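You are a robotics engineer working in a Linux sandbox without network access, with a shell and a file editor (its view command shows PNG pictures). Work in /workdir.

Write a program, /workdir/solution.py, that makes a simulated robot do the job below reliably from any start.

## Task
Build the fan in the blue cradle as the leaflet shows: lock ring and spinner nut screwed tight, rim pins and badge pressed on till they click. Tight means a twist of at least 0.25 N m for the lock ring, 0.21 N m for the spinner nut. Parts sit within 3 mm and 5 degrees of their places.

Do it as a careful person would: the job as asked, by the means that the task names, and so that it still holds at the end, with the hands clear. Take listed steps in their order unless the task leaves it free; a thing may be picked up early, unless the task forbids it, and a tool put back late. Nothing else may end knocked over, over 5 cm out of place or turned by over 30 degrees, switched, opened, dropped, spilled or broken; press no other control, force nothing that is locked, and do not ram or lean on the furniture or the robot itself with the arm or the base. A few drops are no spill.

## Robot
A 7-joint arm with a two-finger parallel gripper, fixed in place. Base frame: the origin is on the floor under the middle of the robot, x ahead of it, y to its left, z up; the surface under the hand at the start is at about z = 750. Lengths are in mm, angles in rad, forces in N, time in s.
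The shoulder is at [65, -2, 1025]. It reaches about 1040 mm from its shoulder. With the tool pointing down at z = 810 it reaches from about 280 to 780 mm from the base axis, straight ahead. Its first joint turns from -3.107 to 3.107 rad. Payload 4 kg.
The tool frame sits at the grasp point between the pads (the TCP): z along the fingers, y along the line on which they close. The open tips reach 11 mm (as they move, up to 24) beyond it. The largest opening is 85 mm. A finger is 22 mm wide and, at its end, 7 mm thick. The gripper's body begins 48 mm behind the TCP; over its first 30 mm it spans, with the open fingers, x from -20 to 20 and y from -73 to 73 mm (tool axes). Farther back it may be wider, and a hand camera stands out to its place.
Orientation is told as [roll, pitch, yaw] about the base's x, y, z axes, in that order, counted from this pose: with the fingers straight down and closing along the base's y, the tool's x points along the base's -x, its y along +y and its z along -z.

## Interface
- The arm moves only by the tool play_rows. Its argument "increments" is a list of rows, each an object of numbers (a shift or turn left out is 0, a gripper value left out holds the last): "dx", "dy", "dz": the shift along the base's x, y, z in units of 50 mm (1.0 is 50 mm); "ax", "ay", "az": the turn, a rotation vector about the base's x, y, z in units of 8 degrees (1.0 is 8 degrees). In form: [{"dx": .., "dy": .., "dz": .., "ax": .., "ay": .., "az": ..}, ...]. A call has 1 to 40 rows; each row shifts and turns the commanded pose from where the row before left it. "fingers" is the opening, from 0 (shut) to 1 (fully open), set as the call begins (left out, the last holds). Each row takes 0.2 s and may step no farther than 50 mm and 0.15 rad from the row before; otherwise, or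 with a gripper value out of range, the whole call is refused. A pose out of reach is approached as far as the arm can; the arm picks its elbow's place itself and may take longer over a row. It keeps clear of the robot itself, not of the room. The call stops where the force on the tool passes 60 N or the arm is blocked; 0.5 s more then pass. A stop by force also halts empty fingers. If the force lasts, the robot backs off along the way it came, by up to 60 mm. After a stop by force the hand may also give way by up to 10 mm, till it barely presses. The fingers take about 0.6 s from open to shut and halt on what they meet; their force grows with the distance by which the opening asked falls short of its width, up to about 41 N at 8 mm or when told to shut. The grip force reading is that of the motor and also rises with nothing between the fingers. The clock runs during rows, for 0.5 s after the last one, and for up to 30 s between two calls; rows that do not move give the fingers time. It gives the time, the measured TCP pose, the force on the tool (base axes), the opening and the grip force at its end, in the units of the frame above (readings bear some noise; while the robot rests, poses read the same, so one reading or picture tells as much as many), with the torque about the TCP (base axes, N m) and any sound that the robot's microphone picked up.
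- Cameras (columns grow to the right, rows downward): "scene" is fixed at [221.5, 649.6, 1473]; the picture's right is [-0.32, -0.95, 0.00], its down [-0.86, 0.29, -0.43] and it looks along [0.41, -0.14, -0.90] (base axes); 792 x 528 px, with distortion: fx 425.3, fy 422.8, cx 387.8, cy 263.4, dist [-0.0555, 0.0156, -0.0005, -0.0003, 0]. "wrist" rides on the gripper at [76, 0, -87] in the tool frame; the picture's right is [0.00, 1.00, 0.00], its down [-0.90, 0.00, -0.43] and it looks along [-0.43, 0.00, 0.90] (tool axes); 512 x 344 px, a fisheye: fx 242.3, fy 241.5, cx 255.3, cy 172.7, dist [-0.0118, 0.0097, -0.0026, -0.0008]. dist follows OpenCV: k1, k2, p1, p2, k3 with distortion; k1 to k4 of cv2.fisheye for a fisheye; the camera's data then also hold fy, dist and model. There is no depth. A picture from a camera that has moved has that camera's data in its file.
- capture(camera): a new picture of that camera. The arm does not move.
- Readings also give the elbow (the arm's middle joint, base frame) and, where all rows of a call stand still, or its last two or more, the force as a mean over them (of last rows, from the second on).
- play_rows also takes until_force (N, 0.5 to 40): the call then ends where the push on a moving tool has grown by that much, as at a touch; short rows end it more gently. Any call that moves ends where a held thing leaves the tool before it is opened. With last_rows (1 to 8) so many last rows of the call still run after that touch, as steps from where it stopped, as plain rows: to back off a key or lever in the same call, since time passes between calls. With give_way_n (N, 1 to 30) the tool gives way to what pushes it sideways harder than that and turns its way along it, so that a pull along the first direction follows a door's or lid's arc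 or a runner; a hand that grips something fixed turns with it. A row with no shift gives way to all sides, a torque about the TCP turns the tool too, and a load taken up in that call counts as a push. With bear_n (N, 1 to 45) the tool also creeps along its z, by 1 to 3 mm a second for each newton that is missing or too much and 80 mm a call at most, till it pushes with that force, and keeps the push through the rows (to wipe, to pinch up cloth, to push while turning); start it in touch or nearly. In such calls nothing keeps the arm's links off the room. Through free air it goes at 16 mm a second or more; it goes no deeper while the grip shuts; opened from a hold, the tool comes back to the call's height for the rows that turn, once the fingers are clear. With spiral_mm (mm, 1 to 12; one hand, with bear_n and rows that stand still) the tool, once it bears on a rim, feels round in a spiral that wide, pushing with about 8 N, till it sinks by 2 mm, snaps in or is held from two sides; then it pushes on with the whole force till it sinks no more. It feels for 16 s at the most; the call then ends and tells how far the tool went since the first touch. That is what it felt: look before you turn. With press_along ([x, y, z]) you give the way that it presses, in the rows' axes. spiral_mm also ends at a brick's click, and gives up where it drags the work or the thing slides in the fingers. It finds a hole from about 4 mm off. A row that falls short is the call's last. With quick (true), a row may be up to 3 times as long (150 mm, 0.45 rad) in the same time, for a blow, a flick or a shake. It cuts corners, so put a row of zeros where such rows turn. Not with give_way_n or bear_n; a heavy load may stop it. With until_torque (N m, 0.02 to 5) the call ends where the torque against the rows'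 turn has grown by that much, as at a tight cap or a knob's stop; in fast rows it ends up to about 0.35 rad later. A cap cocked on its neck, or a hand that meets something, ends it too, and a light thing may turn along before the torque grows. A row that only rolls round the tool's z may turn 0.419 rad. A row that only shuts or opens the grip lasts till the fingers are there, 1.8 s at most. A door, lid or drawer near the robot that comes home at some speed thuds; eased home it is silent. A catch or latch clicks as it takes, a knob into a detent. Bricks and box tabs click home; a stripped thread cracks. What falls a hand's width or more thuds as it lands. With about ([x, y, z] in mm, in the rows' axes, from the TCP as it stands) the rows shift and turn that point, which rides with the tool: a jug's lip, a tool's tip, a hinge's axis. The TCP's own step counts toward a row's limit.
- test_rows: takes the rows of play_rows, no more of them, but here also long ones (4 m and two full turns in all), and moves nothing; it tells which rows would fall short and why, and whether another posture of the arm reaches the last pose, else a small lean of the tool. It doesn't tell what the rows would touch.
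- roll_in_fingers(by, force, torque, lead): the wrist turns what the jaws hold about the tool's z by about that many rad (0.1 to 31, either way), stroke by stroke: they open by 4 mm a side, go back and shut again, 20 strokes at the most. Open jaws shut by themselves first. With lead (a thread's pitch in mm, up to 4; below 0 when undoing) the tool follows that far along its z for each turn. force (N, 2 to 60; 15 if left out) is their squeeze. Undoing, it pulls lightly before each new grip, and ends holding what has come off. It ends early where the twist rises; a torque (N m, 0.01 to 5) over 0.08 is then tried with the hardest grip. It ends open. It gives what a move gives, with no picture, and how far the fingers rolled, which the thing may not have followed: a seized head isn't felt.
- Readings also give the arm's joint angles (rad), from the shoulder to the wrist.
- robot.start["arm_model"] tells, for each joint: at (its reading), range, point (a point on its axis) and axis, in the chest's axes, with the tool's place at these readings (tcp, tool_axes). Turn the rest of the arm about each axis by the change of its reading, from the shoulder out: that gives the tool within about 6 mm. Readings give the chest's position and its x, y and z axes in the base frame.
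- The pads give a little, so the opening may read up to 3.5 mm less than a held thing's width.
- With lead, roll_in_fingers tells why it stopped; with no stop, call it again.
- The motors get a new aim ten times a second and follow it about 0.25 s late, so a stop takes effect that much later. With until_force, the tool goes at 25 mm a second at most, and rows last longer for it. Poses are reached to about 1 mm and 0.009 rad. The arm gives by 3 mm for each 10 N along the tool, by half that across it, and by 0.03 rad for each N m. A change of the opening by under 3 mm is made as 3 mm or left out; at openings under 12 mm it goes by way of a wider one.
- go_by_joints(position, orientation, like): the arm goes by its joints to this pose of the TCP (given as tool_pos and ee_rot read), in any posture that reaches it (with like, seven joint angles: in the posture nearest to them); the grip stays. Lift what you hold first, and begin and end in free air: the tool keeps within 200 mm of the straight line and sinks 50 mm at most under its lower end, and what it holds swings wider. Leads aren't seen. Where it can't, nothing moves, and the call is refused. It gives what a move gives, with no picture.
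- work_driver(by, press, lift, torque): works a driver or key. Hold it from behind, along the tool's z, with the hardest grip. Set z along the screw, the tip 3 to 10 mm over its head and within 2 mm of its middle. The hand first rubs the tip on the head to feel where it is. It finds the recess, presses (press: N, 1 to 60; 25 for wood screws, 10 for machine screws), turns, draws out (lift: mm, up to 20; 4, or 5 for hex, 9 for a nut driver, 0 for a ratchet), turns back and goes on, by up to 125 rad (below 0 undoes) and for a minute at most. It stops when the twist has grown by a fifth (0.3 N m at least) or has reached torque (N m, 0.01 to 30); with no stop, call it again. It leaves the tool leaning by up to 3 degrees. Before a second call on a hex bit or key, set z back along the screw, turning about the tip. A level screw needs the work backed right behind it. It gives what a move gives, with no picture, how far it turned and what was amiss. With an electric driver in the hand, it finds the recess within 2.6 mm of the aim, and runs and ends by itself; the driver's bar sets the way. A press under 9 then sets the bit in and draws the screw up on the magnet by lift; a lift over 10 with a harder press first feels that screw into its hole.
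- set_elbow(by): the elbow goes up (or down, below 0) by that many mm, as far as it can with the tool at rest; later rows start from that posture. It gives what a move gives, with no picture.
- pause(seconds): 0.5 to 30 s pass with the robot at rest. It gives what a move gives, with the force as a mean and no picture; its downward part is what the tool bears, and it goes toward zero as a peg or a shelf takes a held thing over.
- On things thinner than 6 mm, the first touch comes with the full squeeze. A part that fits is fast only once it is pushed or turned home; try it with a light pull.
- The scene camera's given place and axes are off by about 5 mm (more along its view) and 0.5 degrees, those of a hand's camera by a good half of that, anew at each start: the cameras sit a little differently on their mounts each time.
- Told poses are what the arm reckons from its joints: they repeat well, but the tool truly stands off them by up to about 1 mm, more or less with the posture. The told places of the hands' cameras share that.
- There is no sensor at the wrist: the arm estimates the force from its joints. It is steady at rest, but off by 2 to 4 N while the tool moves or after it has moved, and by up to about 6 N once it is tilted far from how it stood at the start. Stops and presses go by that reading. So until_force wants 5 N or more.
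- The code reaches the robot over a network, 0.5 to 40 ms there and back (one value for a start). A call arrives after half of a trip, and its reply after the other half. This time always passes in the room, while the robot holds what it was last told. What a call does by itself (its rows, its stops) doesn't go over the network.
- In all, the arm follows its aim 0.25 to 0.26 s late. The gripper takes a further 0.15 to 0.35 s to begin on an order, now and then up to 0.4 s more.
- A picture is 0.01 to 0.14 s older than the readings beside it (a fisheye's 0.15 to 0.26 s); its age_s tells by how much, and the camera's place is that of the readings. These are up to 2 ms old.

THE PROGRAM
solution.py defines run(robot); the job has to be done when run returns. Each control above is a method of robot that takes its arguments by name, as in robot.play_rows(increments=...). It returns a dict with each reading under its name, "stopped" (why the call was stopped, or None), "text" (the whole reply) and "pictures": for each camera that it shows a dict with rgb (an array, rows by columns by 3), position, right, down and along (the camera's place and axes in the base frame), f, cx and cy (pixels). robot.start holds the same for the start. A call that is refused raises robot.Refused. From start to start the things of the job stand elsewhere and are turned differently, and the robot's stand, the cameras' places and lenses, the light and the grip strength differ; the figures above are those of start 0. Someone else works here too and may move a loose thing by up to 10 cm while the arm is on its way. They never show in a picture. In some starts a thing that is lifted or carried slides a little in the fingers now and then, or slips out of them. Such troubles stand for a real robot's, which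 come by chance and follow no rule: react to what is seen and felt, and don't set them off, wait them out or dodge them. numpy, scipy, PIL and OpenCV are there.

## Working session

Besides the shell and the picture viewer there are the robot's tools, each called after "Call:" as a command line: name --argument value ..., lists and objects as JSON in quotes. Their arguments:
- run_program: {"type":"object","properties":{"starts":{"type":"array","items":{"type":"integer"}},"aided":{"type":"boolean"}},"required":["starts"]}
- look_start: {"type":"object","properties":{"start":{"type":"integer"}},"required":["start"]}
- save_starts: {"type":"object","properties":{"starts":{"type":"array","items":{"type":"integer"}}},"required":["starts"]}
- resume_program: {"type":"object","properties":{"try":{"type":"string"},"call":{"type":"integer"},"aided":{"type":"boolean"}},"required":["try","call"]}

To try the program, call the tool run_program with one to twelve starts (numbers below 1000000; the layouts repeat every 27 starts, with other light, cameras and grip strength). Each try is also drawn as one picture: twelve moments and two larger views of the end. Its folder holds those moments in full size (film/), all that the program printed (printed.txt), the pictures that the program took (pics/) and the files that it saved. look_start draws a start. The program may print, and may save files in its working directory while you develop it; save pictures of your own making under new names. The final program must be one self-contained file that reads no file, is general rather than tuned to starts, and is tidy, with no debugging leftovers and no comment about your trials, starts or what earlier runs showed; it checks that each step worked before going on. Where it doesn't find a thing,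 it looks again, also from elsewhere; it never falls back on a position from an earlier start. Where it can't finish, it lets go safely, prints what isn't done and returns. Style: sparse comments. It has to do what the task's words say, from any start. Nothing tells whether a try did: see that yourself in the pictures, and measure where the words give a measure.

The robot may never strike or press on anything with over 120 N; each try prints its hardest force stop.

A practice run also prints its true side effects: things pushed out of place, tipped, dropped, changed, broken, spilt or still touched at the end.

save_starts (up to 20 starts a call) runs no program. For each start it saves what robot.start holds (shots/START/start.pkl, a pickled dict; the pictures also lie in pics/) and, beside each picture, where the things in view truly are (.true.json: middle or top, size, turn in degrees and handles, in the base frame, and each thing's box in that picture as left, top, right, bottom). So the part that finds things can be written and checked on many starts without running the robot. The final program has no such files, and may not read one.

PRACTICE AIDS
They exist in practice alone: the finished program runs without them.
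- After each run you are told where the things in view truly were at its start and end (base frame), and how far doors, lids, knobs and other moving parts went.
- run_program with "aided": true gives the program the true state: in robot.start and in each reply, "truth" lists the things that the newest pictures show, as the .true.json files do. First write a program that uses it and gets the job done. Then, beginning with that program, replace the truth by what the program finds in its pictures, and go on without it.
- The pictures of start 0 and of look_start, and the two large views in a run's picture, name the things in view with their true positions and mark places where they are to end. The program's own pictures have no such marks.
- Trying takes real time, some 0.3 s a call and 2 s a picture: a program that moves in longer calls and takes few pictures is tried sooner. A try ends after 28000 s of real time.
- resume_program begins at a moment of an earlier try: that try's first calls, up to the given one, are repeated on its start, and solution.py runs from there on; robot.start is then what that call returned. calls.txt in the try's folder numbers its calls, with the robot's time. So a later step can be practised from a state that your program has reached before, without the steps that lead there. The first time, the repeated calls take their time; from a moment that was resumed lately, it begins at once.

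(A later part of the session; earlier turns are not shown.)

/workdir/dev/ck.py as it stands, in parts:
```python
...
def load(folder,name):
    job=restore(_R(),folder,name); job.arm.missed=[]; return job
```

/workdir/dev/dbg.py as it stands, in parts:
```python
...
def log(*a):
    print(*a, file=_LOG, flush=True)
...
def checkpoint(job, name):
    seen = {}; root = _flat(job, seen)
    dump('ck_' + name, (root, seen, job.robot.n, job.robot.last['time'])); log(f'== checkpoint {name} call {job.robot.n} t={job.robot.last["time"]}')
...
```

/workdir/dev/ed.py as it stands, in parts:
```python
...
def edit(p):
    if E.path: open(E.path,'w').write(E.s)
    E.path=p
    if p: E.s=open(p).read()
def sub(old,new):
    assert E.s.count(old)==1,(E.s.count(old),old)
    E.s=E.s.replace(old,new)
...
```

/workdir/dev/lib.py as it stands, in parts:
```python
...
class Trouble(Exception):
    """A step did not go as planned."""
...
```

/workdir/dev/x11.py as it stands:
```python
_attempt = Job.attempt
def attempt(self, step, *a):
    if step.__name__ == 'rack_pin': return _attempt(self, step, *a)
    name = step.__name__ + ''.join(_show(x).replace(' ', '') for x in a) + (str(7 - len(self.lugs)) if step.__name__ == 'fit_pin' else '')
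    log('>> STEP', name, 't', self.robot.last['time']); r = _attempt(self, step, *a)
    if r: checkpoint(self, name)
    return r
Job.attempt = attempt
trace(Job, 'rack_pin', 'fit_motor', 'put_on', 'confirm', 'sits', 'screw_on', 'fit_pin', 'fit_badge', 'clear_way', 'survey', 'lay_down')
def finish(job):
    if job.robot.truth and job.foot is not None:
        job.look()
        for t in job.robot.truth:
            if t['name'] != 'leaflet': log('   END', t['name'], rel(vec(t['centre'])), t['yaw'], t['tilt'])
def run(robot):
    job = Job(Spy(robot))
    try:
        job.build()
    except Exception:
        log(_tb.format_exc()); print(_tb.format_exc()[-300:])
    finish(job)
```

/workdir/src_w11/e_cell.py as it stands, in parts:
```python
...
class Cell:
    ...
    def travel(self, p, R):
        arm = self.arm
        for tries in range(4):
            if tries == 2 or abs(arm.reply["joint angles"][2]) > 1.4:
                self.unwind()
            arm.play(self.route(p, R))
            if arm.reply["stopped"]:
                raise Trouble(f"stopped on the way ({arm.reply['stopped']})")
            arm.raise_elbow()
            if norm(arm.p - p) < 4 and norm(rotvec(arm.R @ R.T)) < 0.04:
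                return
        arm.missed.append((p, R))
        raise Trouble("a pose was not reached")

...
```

View /workdir/runs/073_start136/film.png

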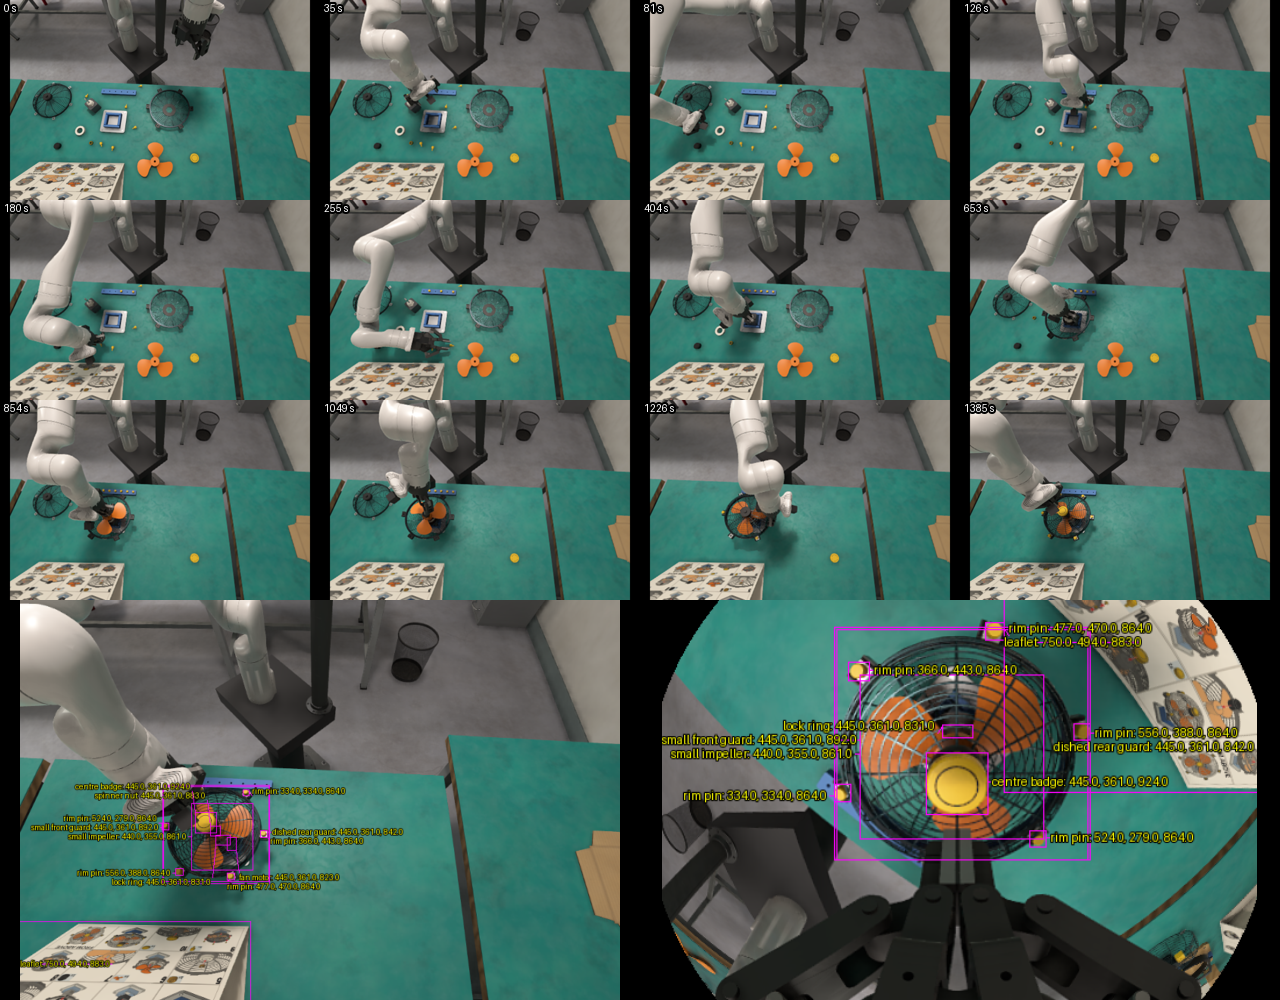

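```bash
cd /workdir && n=$(grep -n "the rear guard did not go on" runs/073_start143/log.txt | head -1 | cut -d: -f1); s=$(grep -n "STEP fit_rear_guard" runs/073_start143/log.txt | head -1 | cut -d: -f1); sed -n "$s,$((n))p" runs/073_start143/log.txt | cut -c1-170 | head -40; echo ....; grep -E "fit MOTOR|inspect\(motor|fit REAR|inspect\(rear|lower\(\[.* 70\]" runs/073_start143/log.txt | cut -c1-170 | head -30
```

```text
>> STEP fit_rear_guard t 480.3
plan(rear guard@[-60.4 331.    0. ]y37t0 (grip(side 157 lean 0 cost 0.0) grip(side -23 lean 0 cost 0.0) grip(side -143 lean 0 cost 0.0) grip(side 37 lean 0 cost 0.0) grip
  #305 play1 {'fingers': 0.31} t481.6 p[667.3, 201.1, 817.7] f[-1.25, -2.09, -0.06] m[0.3, -0.2, -0.18] q[0.2, 1.0, -0.2] w25.9 g0.1 
  #306 play19  t486.0 p[102.4, 433.1, 844.0] f[0.5, -2.3, 0.5] m[0.28, 0.02, -0.04] q[1.2, 0.6, -0.3] w25.9 g0.0 
  #307 set_ {'by': 200} t487.3 p[102.3, 433.2, 843.6] f[1.0, -1.5, 0.2] m[0.23, 0.1, -0.04] q[1.4, 0.6, -0.0] w25.9 g0.0 out of reach, approached as far as the arm can: r
  seen rear guard@[-60.5 330.7   0. ]y37t0 q0.74 moved [ 0.18 -0.22]
plan(rear guard@[-60.5 330.7   0. ]y37t0 (grip(side 157 lean 0 cost 0.0) grip(side -23 lean 0 cost 0.0) grip(side -143 lean 0 cost 0.0) grip(side 37 lean 0 cost 0.0) grip
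  #310 play1  t489.8 p[102.8, 434.1, 827.0] f[-0.1, -2.1, 1.7] m[0.29, -0.05, -0.01] q[1.4, 0.6, -0.1] w25.9 g0.1 
  #311 play8 {'until_force': 7} t491.9 p[102.5, 434.4, 804.6] f[1.0, -1.3, 2.1] m[0.21, 0.14, -0.11] q[1.4, 0.6, -0.1] w25.9 g0.1 
  #312 play1 {'fingers': 0.0} t493.0 p[102.5, 433.9, 804.9] f[0.93, -1.96, 2.59] m[0.13, 0.01, -0.22] q[1.4, 0.6, -0.0] w8.0 g42.3 
  #313 play3  t494.1 p[102.4, 434.9, 845.3] f[0.2, -2.4, -0.2] m[0.27, 0.11, -0.19] q[1.4, 0.6, -0.1] w6.6 g42.4 
  #314 play14  t497.4 p[456.0, 355.1, 957.0] f[-0.3, -0.7, 0.5] m[0.14, 0.06, -0.12] q[0.9, 0.6, 0.4] w6.6 g42.6 
  fit rear guard at [  2.6  -0.5 147.6] d[ 0.9   0.32 -4.31] r[1.58 0.92 1.15] q0.58 -> s38
  fit rear guard at [  5.7   0.4 151. ] d[3.11 1.26 2.62] r[ 2.37 -0.53  1.55] q0.62 -> s39
  fit rear guard at [  5.9   0.5 151.5] d[3.25 0.04 6.63] r[ 0.62 -0.75  1.57] q0.64 -> s40
  fit rear guard at [  7.7   4.3 143.2] d[2.87 2.62 1.78] r[ 2.95 -1.92  0.89] q0.34 -> s41
   check_hold rear guard -> True changed 4.3 
   HOLD rear guard truth-believed (tool) [-2.1  1.3  0.6] tilt 2 vs 5 
  #317 play1  t499.3 p[456.5, 355.5, 950.3] f[0.9, -1.0, 0.1] m[0.26, 0.32, -0.14] q[1.0, 0.6, 0.4] w6.6 g42.6 
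  #318 play8 {'until_force': 8} t502.2 p[456.2, 354.8, 890.0] f[0.6, -1.6, 1.3] m[0.41, 0.18, -0.01] q[1.0, 0.7, 0.4] w6.6 g42.9 
  #319 play1  t502.9 p[456.4, 355.2, 888.2] f[1.0, -1.7, 1.3] m[0.41, 0.21, 0.04] q[1.0, 0.7, 0.4] w6.6 g42.5 
  #320 play20 {'until_force': 6.0} t507.5 p[455.9, 356.4, 870.2] f[0.1, 0.6, 3.4] m[0.31, 0.13, -0.11] q[1.0, 0.7, 0.4] w6.3 g42.2 stopped in row 20: the force on the too
  #321 play3  t508.6 p[456.2, 355.0, 888.0] f[0.4, -1.4, 0.1] m[0.23, 0.11, -0.27] q[1.0, 0.7, 0.4] w6.6 g42.6 
  #322 play1  t509.3 p[457.0, 355.0, 888.6] f[0.5, -1.3, 0.0] m[0.26, 0.17, -0.21] q[1.0, 0.7, 0.3] w6.6 g41.9 
  #323 play20 {'until_force': 6.0} t513.7 p[456.9, 355.9, 871.1] f[0.1, 1.3, 2.2] m[0.15, 0.21, -0.17] q[1.0, 0.7, 0.3] w6.3 g42.6 stopped in row 19: the force on the too
  #324 play3  t514.8 p[457.4, 353.5, 889.4] f[0.4, -1.1, -0.3] m[0.4, 0.23, -0.21] q[1.0, 0.7, 0.3] w6.6 g42.4 
  #325 play1  t515.5 p[455.9, 354.4, 888.1] f[0.9, -1.4, -0.1] m[0.52, 0.24, -0.13] q[1.0, 0.7, 0.3] w6.6 g42.9 
  #326 play20 {'until_force': 6.0} t519.6 p[456.3, 355.8, 871.2] f[0.5, 0.8, 1.2] m[0.21, 0.05, 0.05] q[1.0, 0.7, 0.3] w6.3 g42.2 stopped in row 18: the force on the tool
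  #327 play3  t520.7 p[456.4, 354.1, 888.9] f[-0.8, -1.1, -1.5] m[0.31, -0.06, -0.17] q[1.0, 0.7, 0.3] w6.6 g42.6 
  #328 play1  t521.4 p[454.8, 354.0, 888.7] f[-0.4, -1.3, -0.6] m[0.42, -0.03, -0.04] q[1.0, 0.7, 0.3] w6.6 g42.1 
  #329 play20 {'until_force': 6.0} t525.7 p[454.4, 355.2, 871.2] f[-1.3, 0.1, 1.8] m[0.47, -0.2, 0.01] q[1.0, 0.7, 0.3] w6.3 g42.9 stopped in row 19: the force on the too
  #330 play3  t526.8 p[454.9, 353.6, 888.6] f[0.0, -2.1, -1.5] m[0.48, 0.1, -0.33] q[1.0, 0.7, 0.3] w6.6 g42.7 
  #331 play1  t527.5 p[455.7, 353.4, 888.2] f[-0.2, -0.8, -0.4] m[0.41, -0.12, -0.2] q[1.0, 0.7, 0.3] w6.6 g42.5 
  #332 play20 {'until_force': 6.0} t531.6 p[455.9, 355.0, 872.8] f[-0.3, -0.2, 0.6] m[0.43, 0.01, -0.05] q[1.0, 0.7, 0.3] w6.3 g42.1 stopped in row 18: the force on the t
  #333 play3  t532.7 p[456.5, 352.7, 889.8] f[0.6, -1.5, -1.8] m[0.38, 0.06, -0.25] q[0.9, 0.7, 0.3] w6.6 g42.9 
  #334 play1  t533.4 p[458.0, 353.4, 888.1] f[-0.6, -1.6, -0.7] m[0.41, -0.05, -0.18] q[1.0, 0.7, 0.3] w6.6 g42.9 
  #335 play20 {'until_force': 6.0} t537.4 p[457.8, 355.3, 873.3] f[-0.3, 0.4, 0.5] m[0.45, 0.07, -0.13] q[0.9, 0.7, 0.3] w6.3 g42.2 stopped in row 17: the force on the to
  #336 play3  t538.5 p[458.1, 352.9, 890.0] f[-0.1, -1.4, -1.8] m[0.3, 0.06, -0.23] q[0.9, 0.7, 0.3] w6.6 g42.7 
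  #337 play1  t539.2 p[458.2, 354.5, 888.1] f[-0.2, -2.3, -1.2] m[0.38, -0.04, -0.12] q[0.9, 0.7, 0.3] w6.6 g42.8 
  #338 play20 {'until_force': 6.0} t543.0 p[457.6, 356.4, 873.8] f[-0.3, 0.0, 1.0] m[0.43, 0.13, -0.02] q[0.9, 0.7, 0.3] w6.3 g42.2 stopped in row 16: the force on the to
....
inspect(motor@[ 0.1 -0.2 10.1]y-225t0) -> 0.64 [0.1s]
inspect(rear guard@[ 1.  -0.1 69.6]y-45t0) -> 0.78 [1.0s]
inspect(rear guard@[-0.5 -0.3 69.6]y-48t1 () (1 1 1 0.01 0.01 0.06)) -> 0.79 [0.8s]
```

```bash
cd /workdir && n=$(grep -n "nut did not go on" runs/073_start112/log.txt | head -1 | cut -d: -f1); s=$(grep -n "^seek(spinner" runs/073_start112/log.txt | head -1 | cut -d: -f1); sed -n "$s,$((n))p" runs/073_start112/log.txt | grep -v -E "pause|capture" | cut -c1-150 | head -48
```

```text
seek(spinner nut@[  11.3 -388.   152.3]y-6t0) -> None [0.5s]
recover() -> None [0.6s]
>> STEP screw_onspinnernut t 829.7
plan_move(spinner nut@[ -76.  -490.9   15. ]y-23t90 ()) -> (grip(side 157 lean 30 cost 1.0) ([-180. -470.    0.])) [0.0s]
  #423 play1 {'fingers': 0.52} t831.4 p[680.1, 57.0, 959.3] f[1.64, 1.52, -0.99] m[-0.1, 0.05, -0.02] q[-0.2, 0.6, -0.2] w44.3 g0.0 
  #424 play22  t836.3 p[679.8, 6.2, 860.3] f[0.8, -1.3, -0.3] m[0.28, -0.12, 0.02] q[0.1, 0.7, -0.1] w44.3 g0.1 
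  seen spinner nut@[ -77.6 -486.7    0. ]y-23t0 q0.78 moved [ 6.01 -2.49]
plan_move(spinner nut@[ -77.6 -486.7    0. ]y-23t0 ()) -> (grip(side 135 lean 0 cost 0.0) ([-180. -470.    0.])) [0.2s]
  #427 play8  t839.9 p[699.2, -2.8, 818.7] f[0.5, 0.3, -1.5] m[-0.03, 0.01, -0.02] q[-0.2, 1.0, -0.4] w44.3 g0.0 
  #428 set_ {'by': 200} t840.9 p[699.1, -2.9, 818.2] f[1.5, 0.7, -1.3] m[-0.05, 0.17, 0.01] q[-0.1, 1.0, -0.3] w44.3 g0.1 out of reach, approached as 
  seen spinner nut@[ -76.5 -491.    15. ]y-25t90 q0.81 moved [-6.12  2.45]
plan_move(spinner nut@[ -76.5 -491.    15. ]y-25t90 ()) -> (grip(side 155 lean 30 cost 1.0) ([-180. -470.    0.])) [0.0s]
  #431 play8  t844.2 p[679.9, 5.4, 860.6] f[0.3, -0.2, -1.2] m[0.04, -0.15, -0.13] q[0.2, 0.7, 0.0] w44.3 g0.0 
  seen spinner nut@[ -78.  -486.2    0. ]y-25t0 q0.78 moved [ 5.58 -2.36]
plan_move(spinner nut@[ -78.  -486.2    0. ]y-25t0 ()) -> (grip(side 135 lean 0 cost 0.0) ([-180. -470.    0.])) [0.2s]
  #434 play8  t847.6 p[699.2, -2.8, 820.9] f[-0.5, -0.1, 0.4] m[0.0, -0.16, -0.11] q[-0.1, 1.0, -0.3] w44.3 g0.0 
  #435 set_ {'by': 200} t848.8 p[698.3, -2.5, 818.5] f[0.6, -0.1, -1.1] m[0.02, -0.07, -0.08] q[-0.0, 1.0, -0.0] w44.3 g0.1 out of reach, approached a
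  seen spinner nut@[ -83.7 -471.6   15. ]y-203t90 q0.79 moved [-4.25  2.01]
plan_move(spinner nut@[ -83.7 -471.6   15. ]y-203t90 ()) -> None [0.0s]
plan_move(spinner nut@[ -83.7 -471.6   15. ]y-203t90 ()) -> (grip(side -23 lean 0 cost 0.0) ([-173.2 -461.3   15. ])) [0.3s]
  #438 play22  t855.2 p[694.5, 0.1, 821.1] f[1.3, -0.2, 0.6] m[0.0, -0.01, 0.07] q[0.2, 1.0, 0.6] w44.3 g0.0 
  #439 set_ {'by': 200} t856.6 p[694.2, -0.7, 821.2] f[0.7, 0.5, -1.0] m[-0.16, -0.13, 0.03] q[0.1, 1.0, 0.2] w44.3 g0.0 out of reach, approached as f
  seen spinner nut@[ -76.3 -490.6   15. ]y-24t90 q0.78 moved [-1.49  0.66]
plan_move(spinner nut@[ -76.3 -490.6   15. ]y-24t90 ()) -> (grip(side -24 lean 0 cost 0.0) ([-169.7 -466.1   15. ])) [0.4s]
  #442 play1  t858.8 p[693.1, 0.3, 803.9] f[0.5, 0.5, 0.4] m[-0.19, -0.12, -0.06] q[0.1, 1.0, 0.2] w44.3 g0.0 
  #443 play8 {'until_force': 7} t860.9 p[693.2, 0.1, 780.8] f[1.3, 1.3, 1.7] m[-0.15, 0.13, 0.18] q[0.1, 1.0, 0.2] w44.3 g0.1 
  #444 play1 {'fingers': 0.0} t862.5 p[693.1, 0.1, 780.9] f[1.21, 1.06, 1.77] m[-0.13, 0.16, 0.18] q[0.1, 1.0, 0.2] w30.0 g49.3 
  #445 play3  t863.6 p[693.8, -0.0, 821.1] f[1.1, 1.6, -0.7] m[-0.26, 0.01, -0.05] q[0.1, 1.0, 0.2] w30.0 g49.0 
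  #446 play13  t866.8 p[614.8, -63.8, 801.5] f[0.9, 0.7, 0.5] m[-0.12, -0.07, -0.02] q[-0.2, 0.8, -0.2] w30.0 g48.5 
  #447 play18 {'until_force': 5} t870.7 p[615.2, -63.2, 780.9] f[0.3, 1.4, 2.2] m[-0.17, -0.1, 0.11] q[-0.2, 0.9, -0.2] w30.0 g48.9 stopped in row 17:
  #448 play1 {'fingers': 0.36} t872.1 p[615.2, -63.2, 780.8] f[0.35, 1.49, 2.14] m[-0.18, -0.1, 0.11] q[-0.2, 0.9, -0.2] w30.9 g0.1 
  #449 play1 {'fingers': 0.52} t873.2 p[615.2, -63.2, 780.8] f[0.38, 1.46, 2.11] m[-0.2, -0.1, 0.11] q[-0.2, 0.9, -0.2] w43.7 g0.1 
  #450 play3  t874.3 p[615.3, -63.4, 821.0] f[0.9, 0.1, -0.6] m[-0.03, 0.0, -0.21] q[-0.2, 0.8, -0.2] w43.7 g0.0 
put_down([-169.7 -466.1   15. ]) -> None [0.0s]
plan_move(spinner nut@[-169.3 -465.7   15. ]y65t90 ()) -> (grip(side 65 lean 60 cost 0.5) ([-180. -470.    0.])) [0.1s]
  #451 play10  t876.9 p[607.3, -81.3, 849.6] f[2.5, 0.9, -1.8] m[0.12, -0.13, 0.17] q[-1.1, 1.2, -0.8] w43.7 g0.1 
  #452 set_ {'by': 200} t879.2 p[607.4, -81.2, 849.3] f[3.4, 0.9, -2.9] m[0.12, -0.13, 0.28] q[-0.7, 1.0, -0.0] w43.7 g0.0 out of reach, approached as
  seen spinner nut@[-170.  -465.8   15. ]y67t90 q0.88 moved [-0.22 -0.66]
plan_move(spinner nut@[-170.  -465.8   15. ]y67t90 ()) -> (grip(side 67 lean 60 cost 0.5) ([-180. -470.    0.])) [0.1s]
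  #455 play1  t881.1 p[607.4, -81.3, 812.9] f[-0.1, 1.1, -3.0] m[0.07, -0.35, -0.24] q[-0.7, 1.1, -0.1] w43.7 g0.0 
  #456 play15 {'until_force': 7} t884.6 p[607.0, -81.5, 770.4] f[0.8, -0.1, 1.4] m[-0.08, -0.19, 0.24] q[-0.7, 1.2, -0.1] w43.7 g0.7 
  #457 play1 {'fingers': 0.0} t886.1 p[606.6, -82.1, 770.9] f[2.17, 0.82, 2.34] m[-0.14, 0.03, 0.28] q[-0.7, 1.2, -0.1] w30.0 g48.1 
  #458 play6  t887.8 p[606.7, -81.6, 849.2] f[1.4, 0.9, -4.2] m[0.26, -0.35, -0.01] q[-0.7, 1.0, -0.1] w30.0 g49.0 
  #459 play14  t891.1 p[618.0, -58.4, 800.5] f[1.3, 0.4, 0.7] m[0.07, 0.09, 0.05] q[0.4, 1.1, 0.7] w30.0 g48.8 
  #460 set_ {'by': 200} t892.7 p[617.8, -58.3, 800.9] f[-0.6, 0.8, -0.6] m[-0.07, -0.18, 0.17] q[0.3, 1.0, 0.3] w30.0 g48.3 out of reach, approached a
  #461 play18 {'until_force': 5} t896.3 p[618.1, -58.1, 782.5] f[0.2, -1.1, 3.4] m[0.36, -0.3, 0.14] q[0.3, 1.1, 0.3] w30.0 g49.0 stopped in row 15: t
  #462 play1 {'fingers': 0.36} t897.6 p[618.0, -58.1, 782.5] f[0.1, -0.99, 3.04] m[0.36, -0.3, 0.13] q[0.3, 1.1, 0.3] w31.3 g0.1 
  #463 play1 {'fingers': 0.52} t898.9 p[618.0, -58.1, 782.5] f[0.04, -0.93, 2.96] m[0.35, -0.29, 0.13] q[0.3, 1.1, 0.3] w44.3 g0.0 
```

```bash
cd /workdir && s=$(grep -n "#463 " runs/073_start112/log.txt | head -1 | cut -d: -f1); e=$(grep -n "STEP fit_front" runs/073_start112/log.txt | head -1 | cut -d: -f1); sed -n "$s,${e}p" runs/073_start112/log.txt | grep -v -E "^  #.*(pause|capture|play1 |play2 |play3 |set_)|^plan" | cut -c1-140 | head -60
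```

```text
put_down([-180. -470.    0.]) -> None [0.0s]
  #465 play8  t902.2 p[616.0, -64.2, 818.6] f[0.0, 1.1, -0.4] m[-0.16, -0.12, 0.06] q[-0.1, 0.8, 0.1] w44.3 g0.1 
  seen spinner nut@[-181.3 -471.1    0. ]y67t0 q0.99 moved [-0.54 -1.77]
  #469 play8 {'until_force': 7} t906.0 p[615.3, -65.5, 777.8] f[1.8, 1.6, 0.9] m[-0.27, 0.07, 0.12] q[-0.1, 0.9, 0.1] w44.3 g0.1 
  #472 play15  t911.8 p[409.4, 396.3, 930.5] f[0.8, -0.3, -0.4] m[0.08, -0.02, -0.09] q[0.9, 0.6, 0.1] w28.8 g48.6 
  fit spinner nut at [ -0.1   0.3 152. ] d[-0.   -0.48 -0.1 ] r[-0.03 -0.   -0.  ] q0.66 -> s73
   check_hold spinner nut -> True changed 0.4 
   HOLD spinner nut truth-believed (tool) [ 0.   0.4 -0.1] tilt 0 vs 0 
  #478 play10 {'until_force': 6.0} t917.0 p[410.0, 395.8, 912.7] f[-1.3, 1.2, 0.4] m[-0.2, -0.31, 0.13] q[0.9, 0.6, 0.1] w28.8 g48.6 stopped
  #481 play10 {'until_force': 6.0} t920.4 p[411.7, 396.2, 914.4] f[-0.2, 1.7, -0.6] m[-0.27, -0.06, 0.06] q[0.9, 0.6, 0.1] w28.8 g48.8 stopp
  #484 play10 {'until_force': 6.0} t923.3 p[410.0, 397.7, 914.6] f[0.1, 0.4, 0.6] m[-0.11, -0.09, 0.03] q[0.9, 0.6, 0.1] w28.8 g48.7 stopped
  #487 play10 {'until_force': 6.0} t926.4 p[409.3, 396.6, 913.4] f[0.5, -0.9, 2.5] m[0.06, -0.05, -0.03] q[0.9, 0.6, 0.1] w28.8 g48.0 stoppe
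  #490 play10 {'until_force': 6.0} t929.8 p[410.2, 395.3, 913.2] f[1.2, 1.9, 0.4] m[-0.34, 0.11, -0.05] q[0.9, 0.6, 0.1] w28.8 g49.1 stopped
  #493 play10 {'until_force': 6.0} t933.1 p[412.8, 395.3, 914.6] f[0.4, 0.8, 0.4] m[-0.16, 0.0, 0.01] q[0.9, 0.6, 0.1] w28.8 g48.9 stopped i
  #496 play10 {'until_force': 6.0} t936.2 p[411.8, 398.0, 914.7] f[-0.5, 1.8, 2.0] m[-0.28, -0.05, 0.12] q[0.9, 0.6, 0.1] w28.8 g49.0 stoppe
  #499 play10 {'until_force': 6.0} t939.2 p[410.3, 398.4, 914.6] f[0.5, -0.2, 1.3] m[0.01, 0.07, 0.11] q[0.9, 0.6, 0.1] w28.8 g48.9 stopped 
  #502 play10 {'until_force': 6.0} t942.2 p[408.2, 397.8, 914.7] f[1.7, 0.7, 1.0] m[-0.07, 0.21, 0.05] q[0.9, 0.6, 0.1] w28.8 g48.8 stopped 
  #505 play10 {'until_force': 6.0} t945.4 p[408.9, 396.3, 913.4] f[1.6, 0.6, 2.5] m[-0.21, 0.06, 0.14] q[0.9, 0.6, 0.1] w28.8 g48.7 stopped 
  #508 play10 {'until_force': 6.0} t948.5 p[409.3, 395.3, 912.9] f[0.3, -0.3, 2.2] m[0.05, -0.24, 0.07] q[0.9, 0.6, 0.1] w28.8 g48.7 stopped
  #511 play10 {'until_force': 6.0} t951.8 p[409.2, 394.5, 913.4] f[2.9, 1.9, 2.2] m[-0.16, 0.29, 0.04] q[0.9, 0.6, 0.1] w28.8 g48.9 stopped 
  #514 play10 {'until_force': 6.0} t954.9 p[412.2, 393.4, 914.7] f[0.5, 1.3, 0.4] m[-0.19, -0.09, 0.06] q[0.9, 0.6, 0.1] w28.8 g48.4 stopped
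lower([  0.5   0.  129. ] 7.00) -> False [0.1s]
put_on(spinner nut [0.   0.52 1.05 1.57 2.09 2.62 3.14 3.67 4.19 4.71 5.24 5.76] 7.00) TROUBLE the spinner nut did not go on
screw_on(spinner nut) TROUBLE the spinner nut did not go on
  #517 play5 {'until_force': 12} t958.1 p[411.9, 393.3, 937.2] f[0.2, -0.5, -1.4] m[0.04, -0.14, -0.23] q[0.9, 0.6, 0.1] w28.8 g49.1 
  #518 play16  t961.9 p[615.1, -65.7, 797.7] f[0.8, 0.8, -0.5] m[-0.1, -0.05, -0.11] q[-0.1, 0.8, 0.1] w28.3 g48.5 
  #519 play18 {'until_force': 5} t966.1 p[614.5, -64.8, 776.6] f[2.4, 0.5, 1.0] m[-0.04, 0.14, 0.15] q[-0.1, 0.9, 0.1] w28.3 g48.6 stopped i
put_down([-181.3 -471.1    0. ]) -> None [0.0s]
lay_down() -> None [0.1s]
  #524 play19  t975.4 p[596.6, 5.5, 959.5] f[1.4, -1.8, 0.5] m[0.32, -0.07, 0.03] q[0.6, 0.5, 0.7] w84.8 g0.1 
  #528 play16  t981.3 p[580.5, -129.5, 959.2] f[0.5, 1.4, -1.1] m[-0.16, 0.01, -0.18] q[-0.6, 0.5, -0.3] w84.8 g0.0 
search(spinner nut 1 spinner nut@[-181.4 -470.3    0. ]y66t0) -> (spinner nut@[-180.9 -470.5    0. ]y0t0) [0.5s]
seek(spinner nut@[-181.4 -470.3    0. ]y66t0) -> None [0.6s]
recover() -> None [0.7s]
>> STEP screw_onspinnernut t 982.3
  #532 play10  t986.7 p[615.6, -65.0, 819.0] f[-0.4, -0.5, 2.0] m[-0.01, -0.19, -0.02] q[-0.1, 0.8, 0.0] w44.3 g0.0 
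  seen spinner nut@[-181.4 -470.3    0. ]y0t0 q0.99 moved [-0.49 -0.25]
  #536 play8 {'until_force': 7} t990.6 p[614.1, -64.2, 777.5] f[-0.5, 1.6, 0.8] m[-0.27, -0.27, 0.13] q[-0.1, 0.9, 0.0] w44.3 g0.1 
  #539 play15  t997.0 p[409.9, 396.0, 929.0] f[1.4, 1.0, 0.0] m[-0.14, 0.03, -0.11] q[0.7, 0.6, -0.2] w29.2 g48.5 
  fit spinner nut at [  0.2   0.2 151.7] d[-0.1   0.07  0.28] r[0.01 0.01 0.  ] q0.65 -> s75
   check_hold spinner nut -> True changed 0.1 
   HOLD spinner nut truth-believed (tool) [ 0.5 -0.6  0.4] tilt 0 vs 0 
  #545 play10 {'until_force': 6.0} t1003.0 p[409.5, 395.8, 906.8] f[1.4, 0.9, 1.3] m[-0.22, 0.22, 0.06] q[0.7, 0.6, -0.2] w28.8 g48.6 stoppe
lower([  0.5   0.  129. ] 7.00) -> True [0.0s]
put_on(spinner nut [0.   0.52 1.05 1.57 2.09 2.62 3.14 3.67 4.19 4.71 5.24 5.76] 7.00) -> spinner nut@[-181.4 -470.3    0. ]y0t0 [0.2s]
  #546 roll {'by': 31.0, 'force': 20, 'lead': np.float64(1.25), 'torque': 0.42} t1065.9 p[409.8, 396.2, 904.6] f[2.41, 1.32, 0.65] m[-0.22, 
  #547 play25  t1071.4 p[410.0, 396.2, 904.5] f[0.3, 0.2, 0.4] m[-0.08, -0.07, -0.01] q[0.8, 0.7, -0.2] w43.7 g0.1 
  #548 roll {'by': 31.0, 'force': 20, 'lead': np.float64(1.25), 'torque': 0.42} t1135.5 p[410.3, 396.3, 901.5] f[0.64, -1.08, -0.37] m[0.12,
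  #549 play25  t1141.0 p[410.9, 395.8, 901.3] f[1.8, 1.0, 1.2] m[-0.09, 0.08, -0.01] q[0.7, 0.7, -0.2] w44.3 g0.0 
  #550 roll {'by': 31.0, 'force': 20, 'lead': np.float64(1.25), 'torque': 0.42} t1171.5 p[410.1, 395.7, 900.2] f[-0.01, 0.37, 0.06] m[-0.03,
  #554 play12  t1178.0 p[410.2, 395.7, 920.9] f[0.2, -0.1, 1.6] m[-0.01, -0.08, 0.12] q[0.8, 0.6, 0.0] w85.3 g0.1 
  #557 play13  t1182.1 p[409.7, 395.6, 921.4] f[0.2, 2.0, -1.9] m[-0.3, -0.2, 0.06] q[0.6, 0.7, -0.4] w85.3 g0.0 
  fit spinner nut at [  0.1   0.  122.4] d[ 0.25 -0.25  0.63] r[-0.04 -0.19  0.  ] q0.72 -> s76
inspect(spinner nut@[ -0.2   0.3 121.7]y30t0) -> 0.72 [0.1s]
sits(spinner nut@[ -0.2   0.3 121.7]y30t0) -> True [0.1s]
screw_on(spinner nut) -> None [0.4s]
== checkpoint screw_onspinnernut call 560 t=1184.3
>> STEP fit_front_guard t 1184.3
```

```bash
cd /workdir && python - <<'E'
import glob,re,collections
c=collections.Counter(); worst=[]
for f in sorted(glob.glob('runs/0[4-7]*/log.txt')):
    t=open(f).read()
    g=lambda n:(re.findall(r'END %s \[[^\]]*\] (-?[\d.]+) (\d+)'%n,t) or [None])[-1]
    m,r,fr=g('fan motor'),g('dished rear guard'),g('small front guard')
    if m and r and 'checkpoint fit_badge' in t:
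        d=(float(r[0])-float(m[0])+30)%60-30; c[d]+=1
        if abs(d)>=4: worst.append((f,d))
print(sorted(c.items())); print(worst)
E
grep -E "STEP|inspect\((rear|motor|front)|check_hold rear|HOLD rear" runs/073_start140/log.txt | cut -c1-140 | head -24; python - <<'E'
import json,glob
f=sorted(glob.glob('/workdir/shots/*/pics/*.true.json'))[0]
print(json.dumps(json.load(open(f)))[:700])
E
```

```text
[(-4.0, 2), (-3.0, 9), (-2.0, 21), (-1.0, 16), (0.0, 7)]
[('runs/052_start42/log.txt', -4.0), ('runs/073_start140/log.txt', -4.0)]
>> STEP survey t 0.0
>> STEP rack_pins t 57.6
>> STEP fit_motor t 399.3
inspect(motor@[-0.3 -0.2  9.9]y-227t0) -> 0.72 [0.1s]
>> STEP rack_pins t 444.0
>> STEP clear_way t 444.0
>> STEP fit_rear_guard t 499.4
   check_hold rear guard -> True changed 10.9 
   HOLD rear guard truth-believed (tool) [-0.2  0.2 -0.5] tilt 5 vs 5 
inspect(rear guard@[ 0.5 -0.5 69.2]y-46t0) -> 0.81 [0.8s]
>> STEP screw_onlockring t 536.1
>> STEP slide_onshaftcollar t 741.3
>> STEP slide_onimpeller t 779.4
>> STEP screw_onspinnernut t 835.3
>> STEP fit_front_guard t 1035.6
inspect(rear guard@[ 0.4  0.7 69.2]y-45t1 () (1 1 1 0.01 0.01 0.06)) -> 0.85 [0.8s]
inspect(front guard@[ -0.3  -0.2 110.4]y73t0) -> 0.85 [1.0s]
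>> STEP fit_pin1 t 1079.5
>> STEP fit_pin2 t 1115.6
>> STEP fit_pin3 t 1149.2
>> STEP fit_pin4 t 1188.9
>> STEP fit_pin5 t 1224.4
>> STEP fit_pin6 t 1261.5
>> STEP fit_badge t 1296.5
{"time_s": 0.0, "things": [{"name": "fan motor", "centre": [633.0, 340.0, 813.0], "size": [56.0, 50.0, 126.0], "yaw": -141.0, "tilt": 0, "foot_top_z": [750.0, 876.0], "box": [448, 158, 487, 212]}, {"name": "dished rear guard", "centre": [307.0, 426.0, 772.0], "size": [246.0, 225.0, 44.0], "yaw": -44.0, "tilt": 0, "foot_top_z": [750.0, 794.0], "box": [423, 291, 575, 435]}, {"name": "shaft collar", "centre": [525.0, 111.0, 755.0], "size": [18.0, 17.0, 10.0], "yaw": -116.0, "tilt": 0, "foot_top_z": [750.0, 760.0], "box": [585, 205, 596, 215]}, {"name": "small impeller", "centre": [549.0, 592.0, 761.0], "size": [162.0, 164.0, 22.0], "yaw": -59.0, "tilt": 0, "foot_top_z": [750.0, 772.0], "box": [
```

```bash
cd /workdir && PYTHONPATH=dev python - <<'E'
from ed import *
edit('src/e_cell.py')
sub('''                raise Trouble(f"stopped on the way ({arm.reply['stopped']})")
''','''                load = f" with the {self.held.kind.name}" if self.held else ""
                raise Trouble(f"a move{load} broke off ({arm.reply['stopped'].split(';')[0]})")
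''')
edit('dev/x11.py')
sub('''    if r: checkpoint(self, name)
''','''    if r: checkpoint(self, name)
    log('   YAWS', name, {t['name'].split()[-1] + t['name'][0]: t['yaw'] for t in self.robot.truth or [] if t['name'] in ('fan motor', 'dished rear guard', 'lock ring', 'spinner nut', 'small impeller') and t['centre'][2] > 815})
''')
edit(None)
E
dev/build.sh dev/spy2.py dev/x11.py; grep -h "roll {" runs/073_start13[69]/log.txt | grep -o "w[0-9.]* g.*" | cut -c1-260 | sort | uniq -c | sort -rn | head -8
```

```text
      2 w74.1 g0.0 fingers rolled: 16.232 | strokes: 6
      1 w73.6 g0.2 fingers rolled: 5.515 | strokes: 4 | stopped: the twist at the wrist rose to the torque asked for
      1 w73.3 g0.0 fingers rolled: 16.057 | strokes: 6
      1 w73.2 g0.1 fingers rolled: 5.253 | strokes: 4 | stopped: the twist at the wrist rose to the torque asked for
      1 w71.3 g0.2 fingers rolled: 16.057 | strokes: 6
      1 w45.0 g0.0 fingers rolled: 16.232 | strokes: 6
      1 w44.8 g0.0 fingers rolled: 5.969 | strokes: 4 | stopped: the twist at the wrist rose to the torque asked for
      1 w44.5 g0.1 fingers rolled: 16.057 | strokes: 6
```

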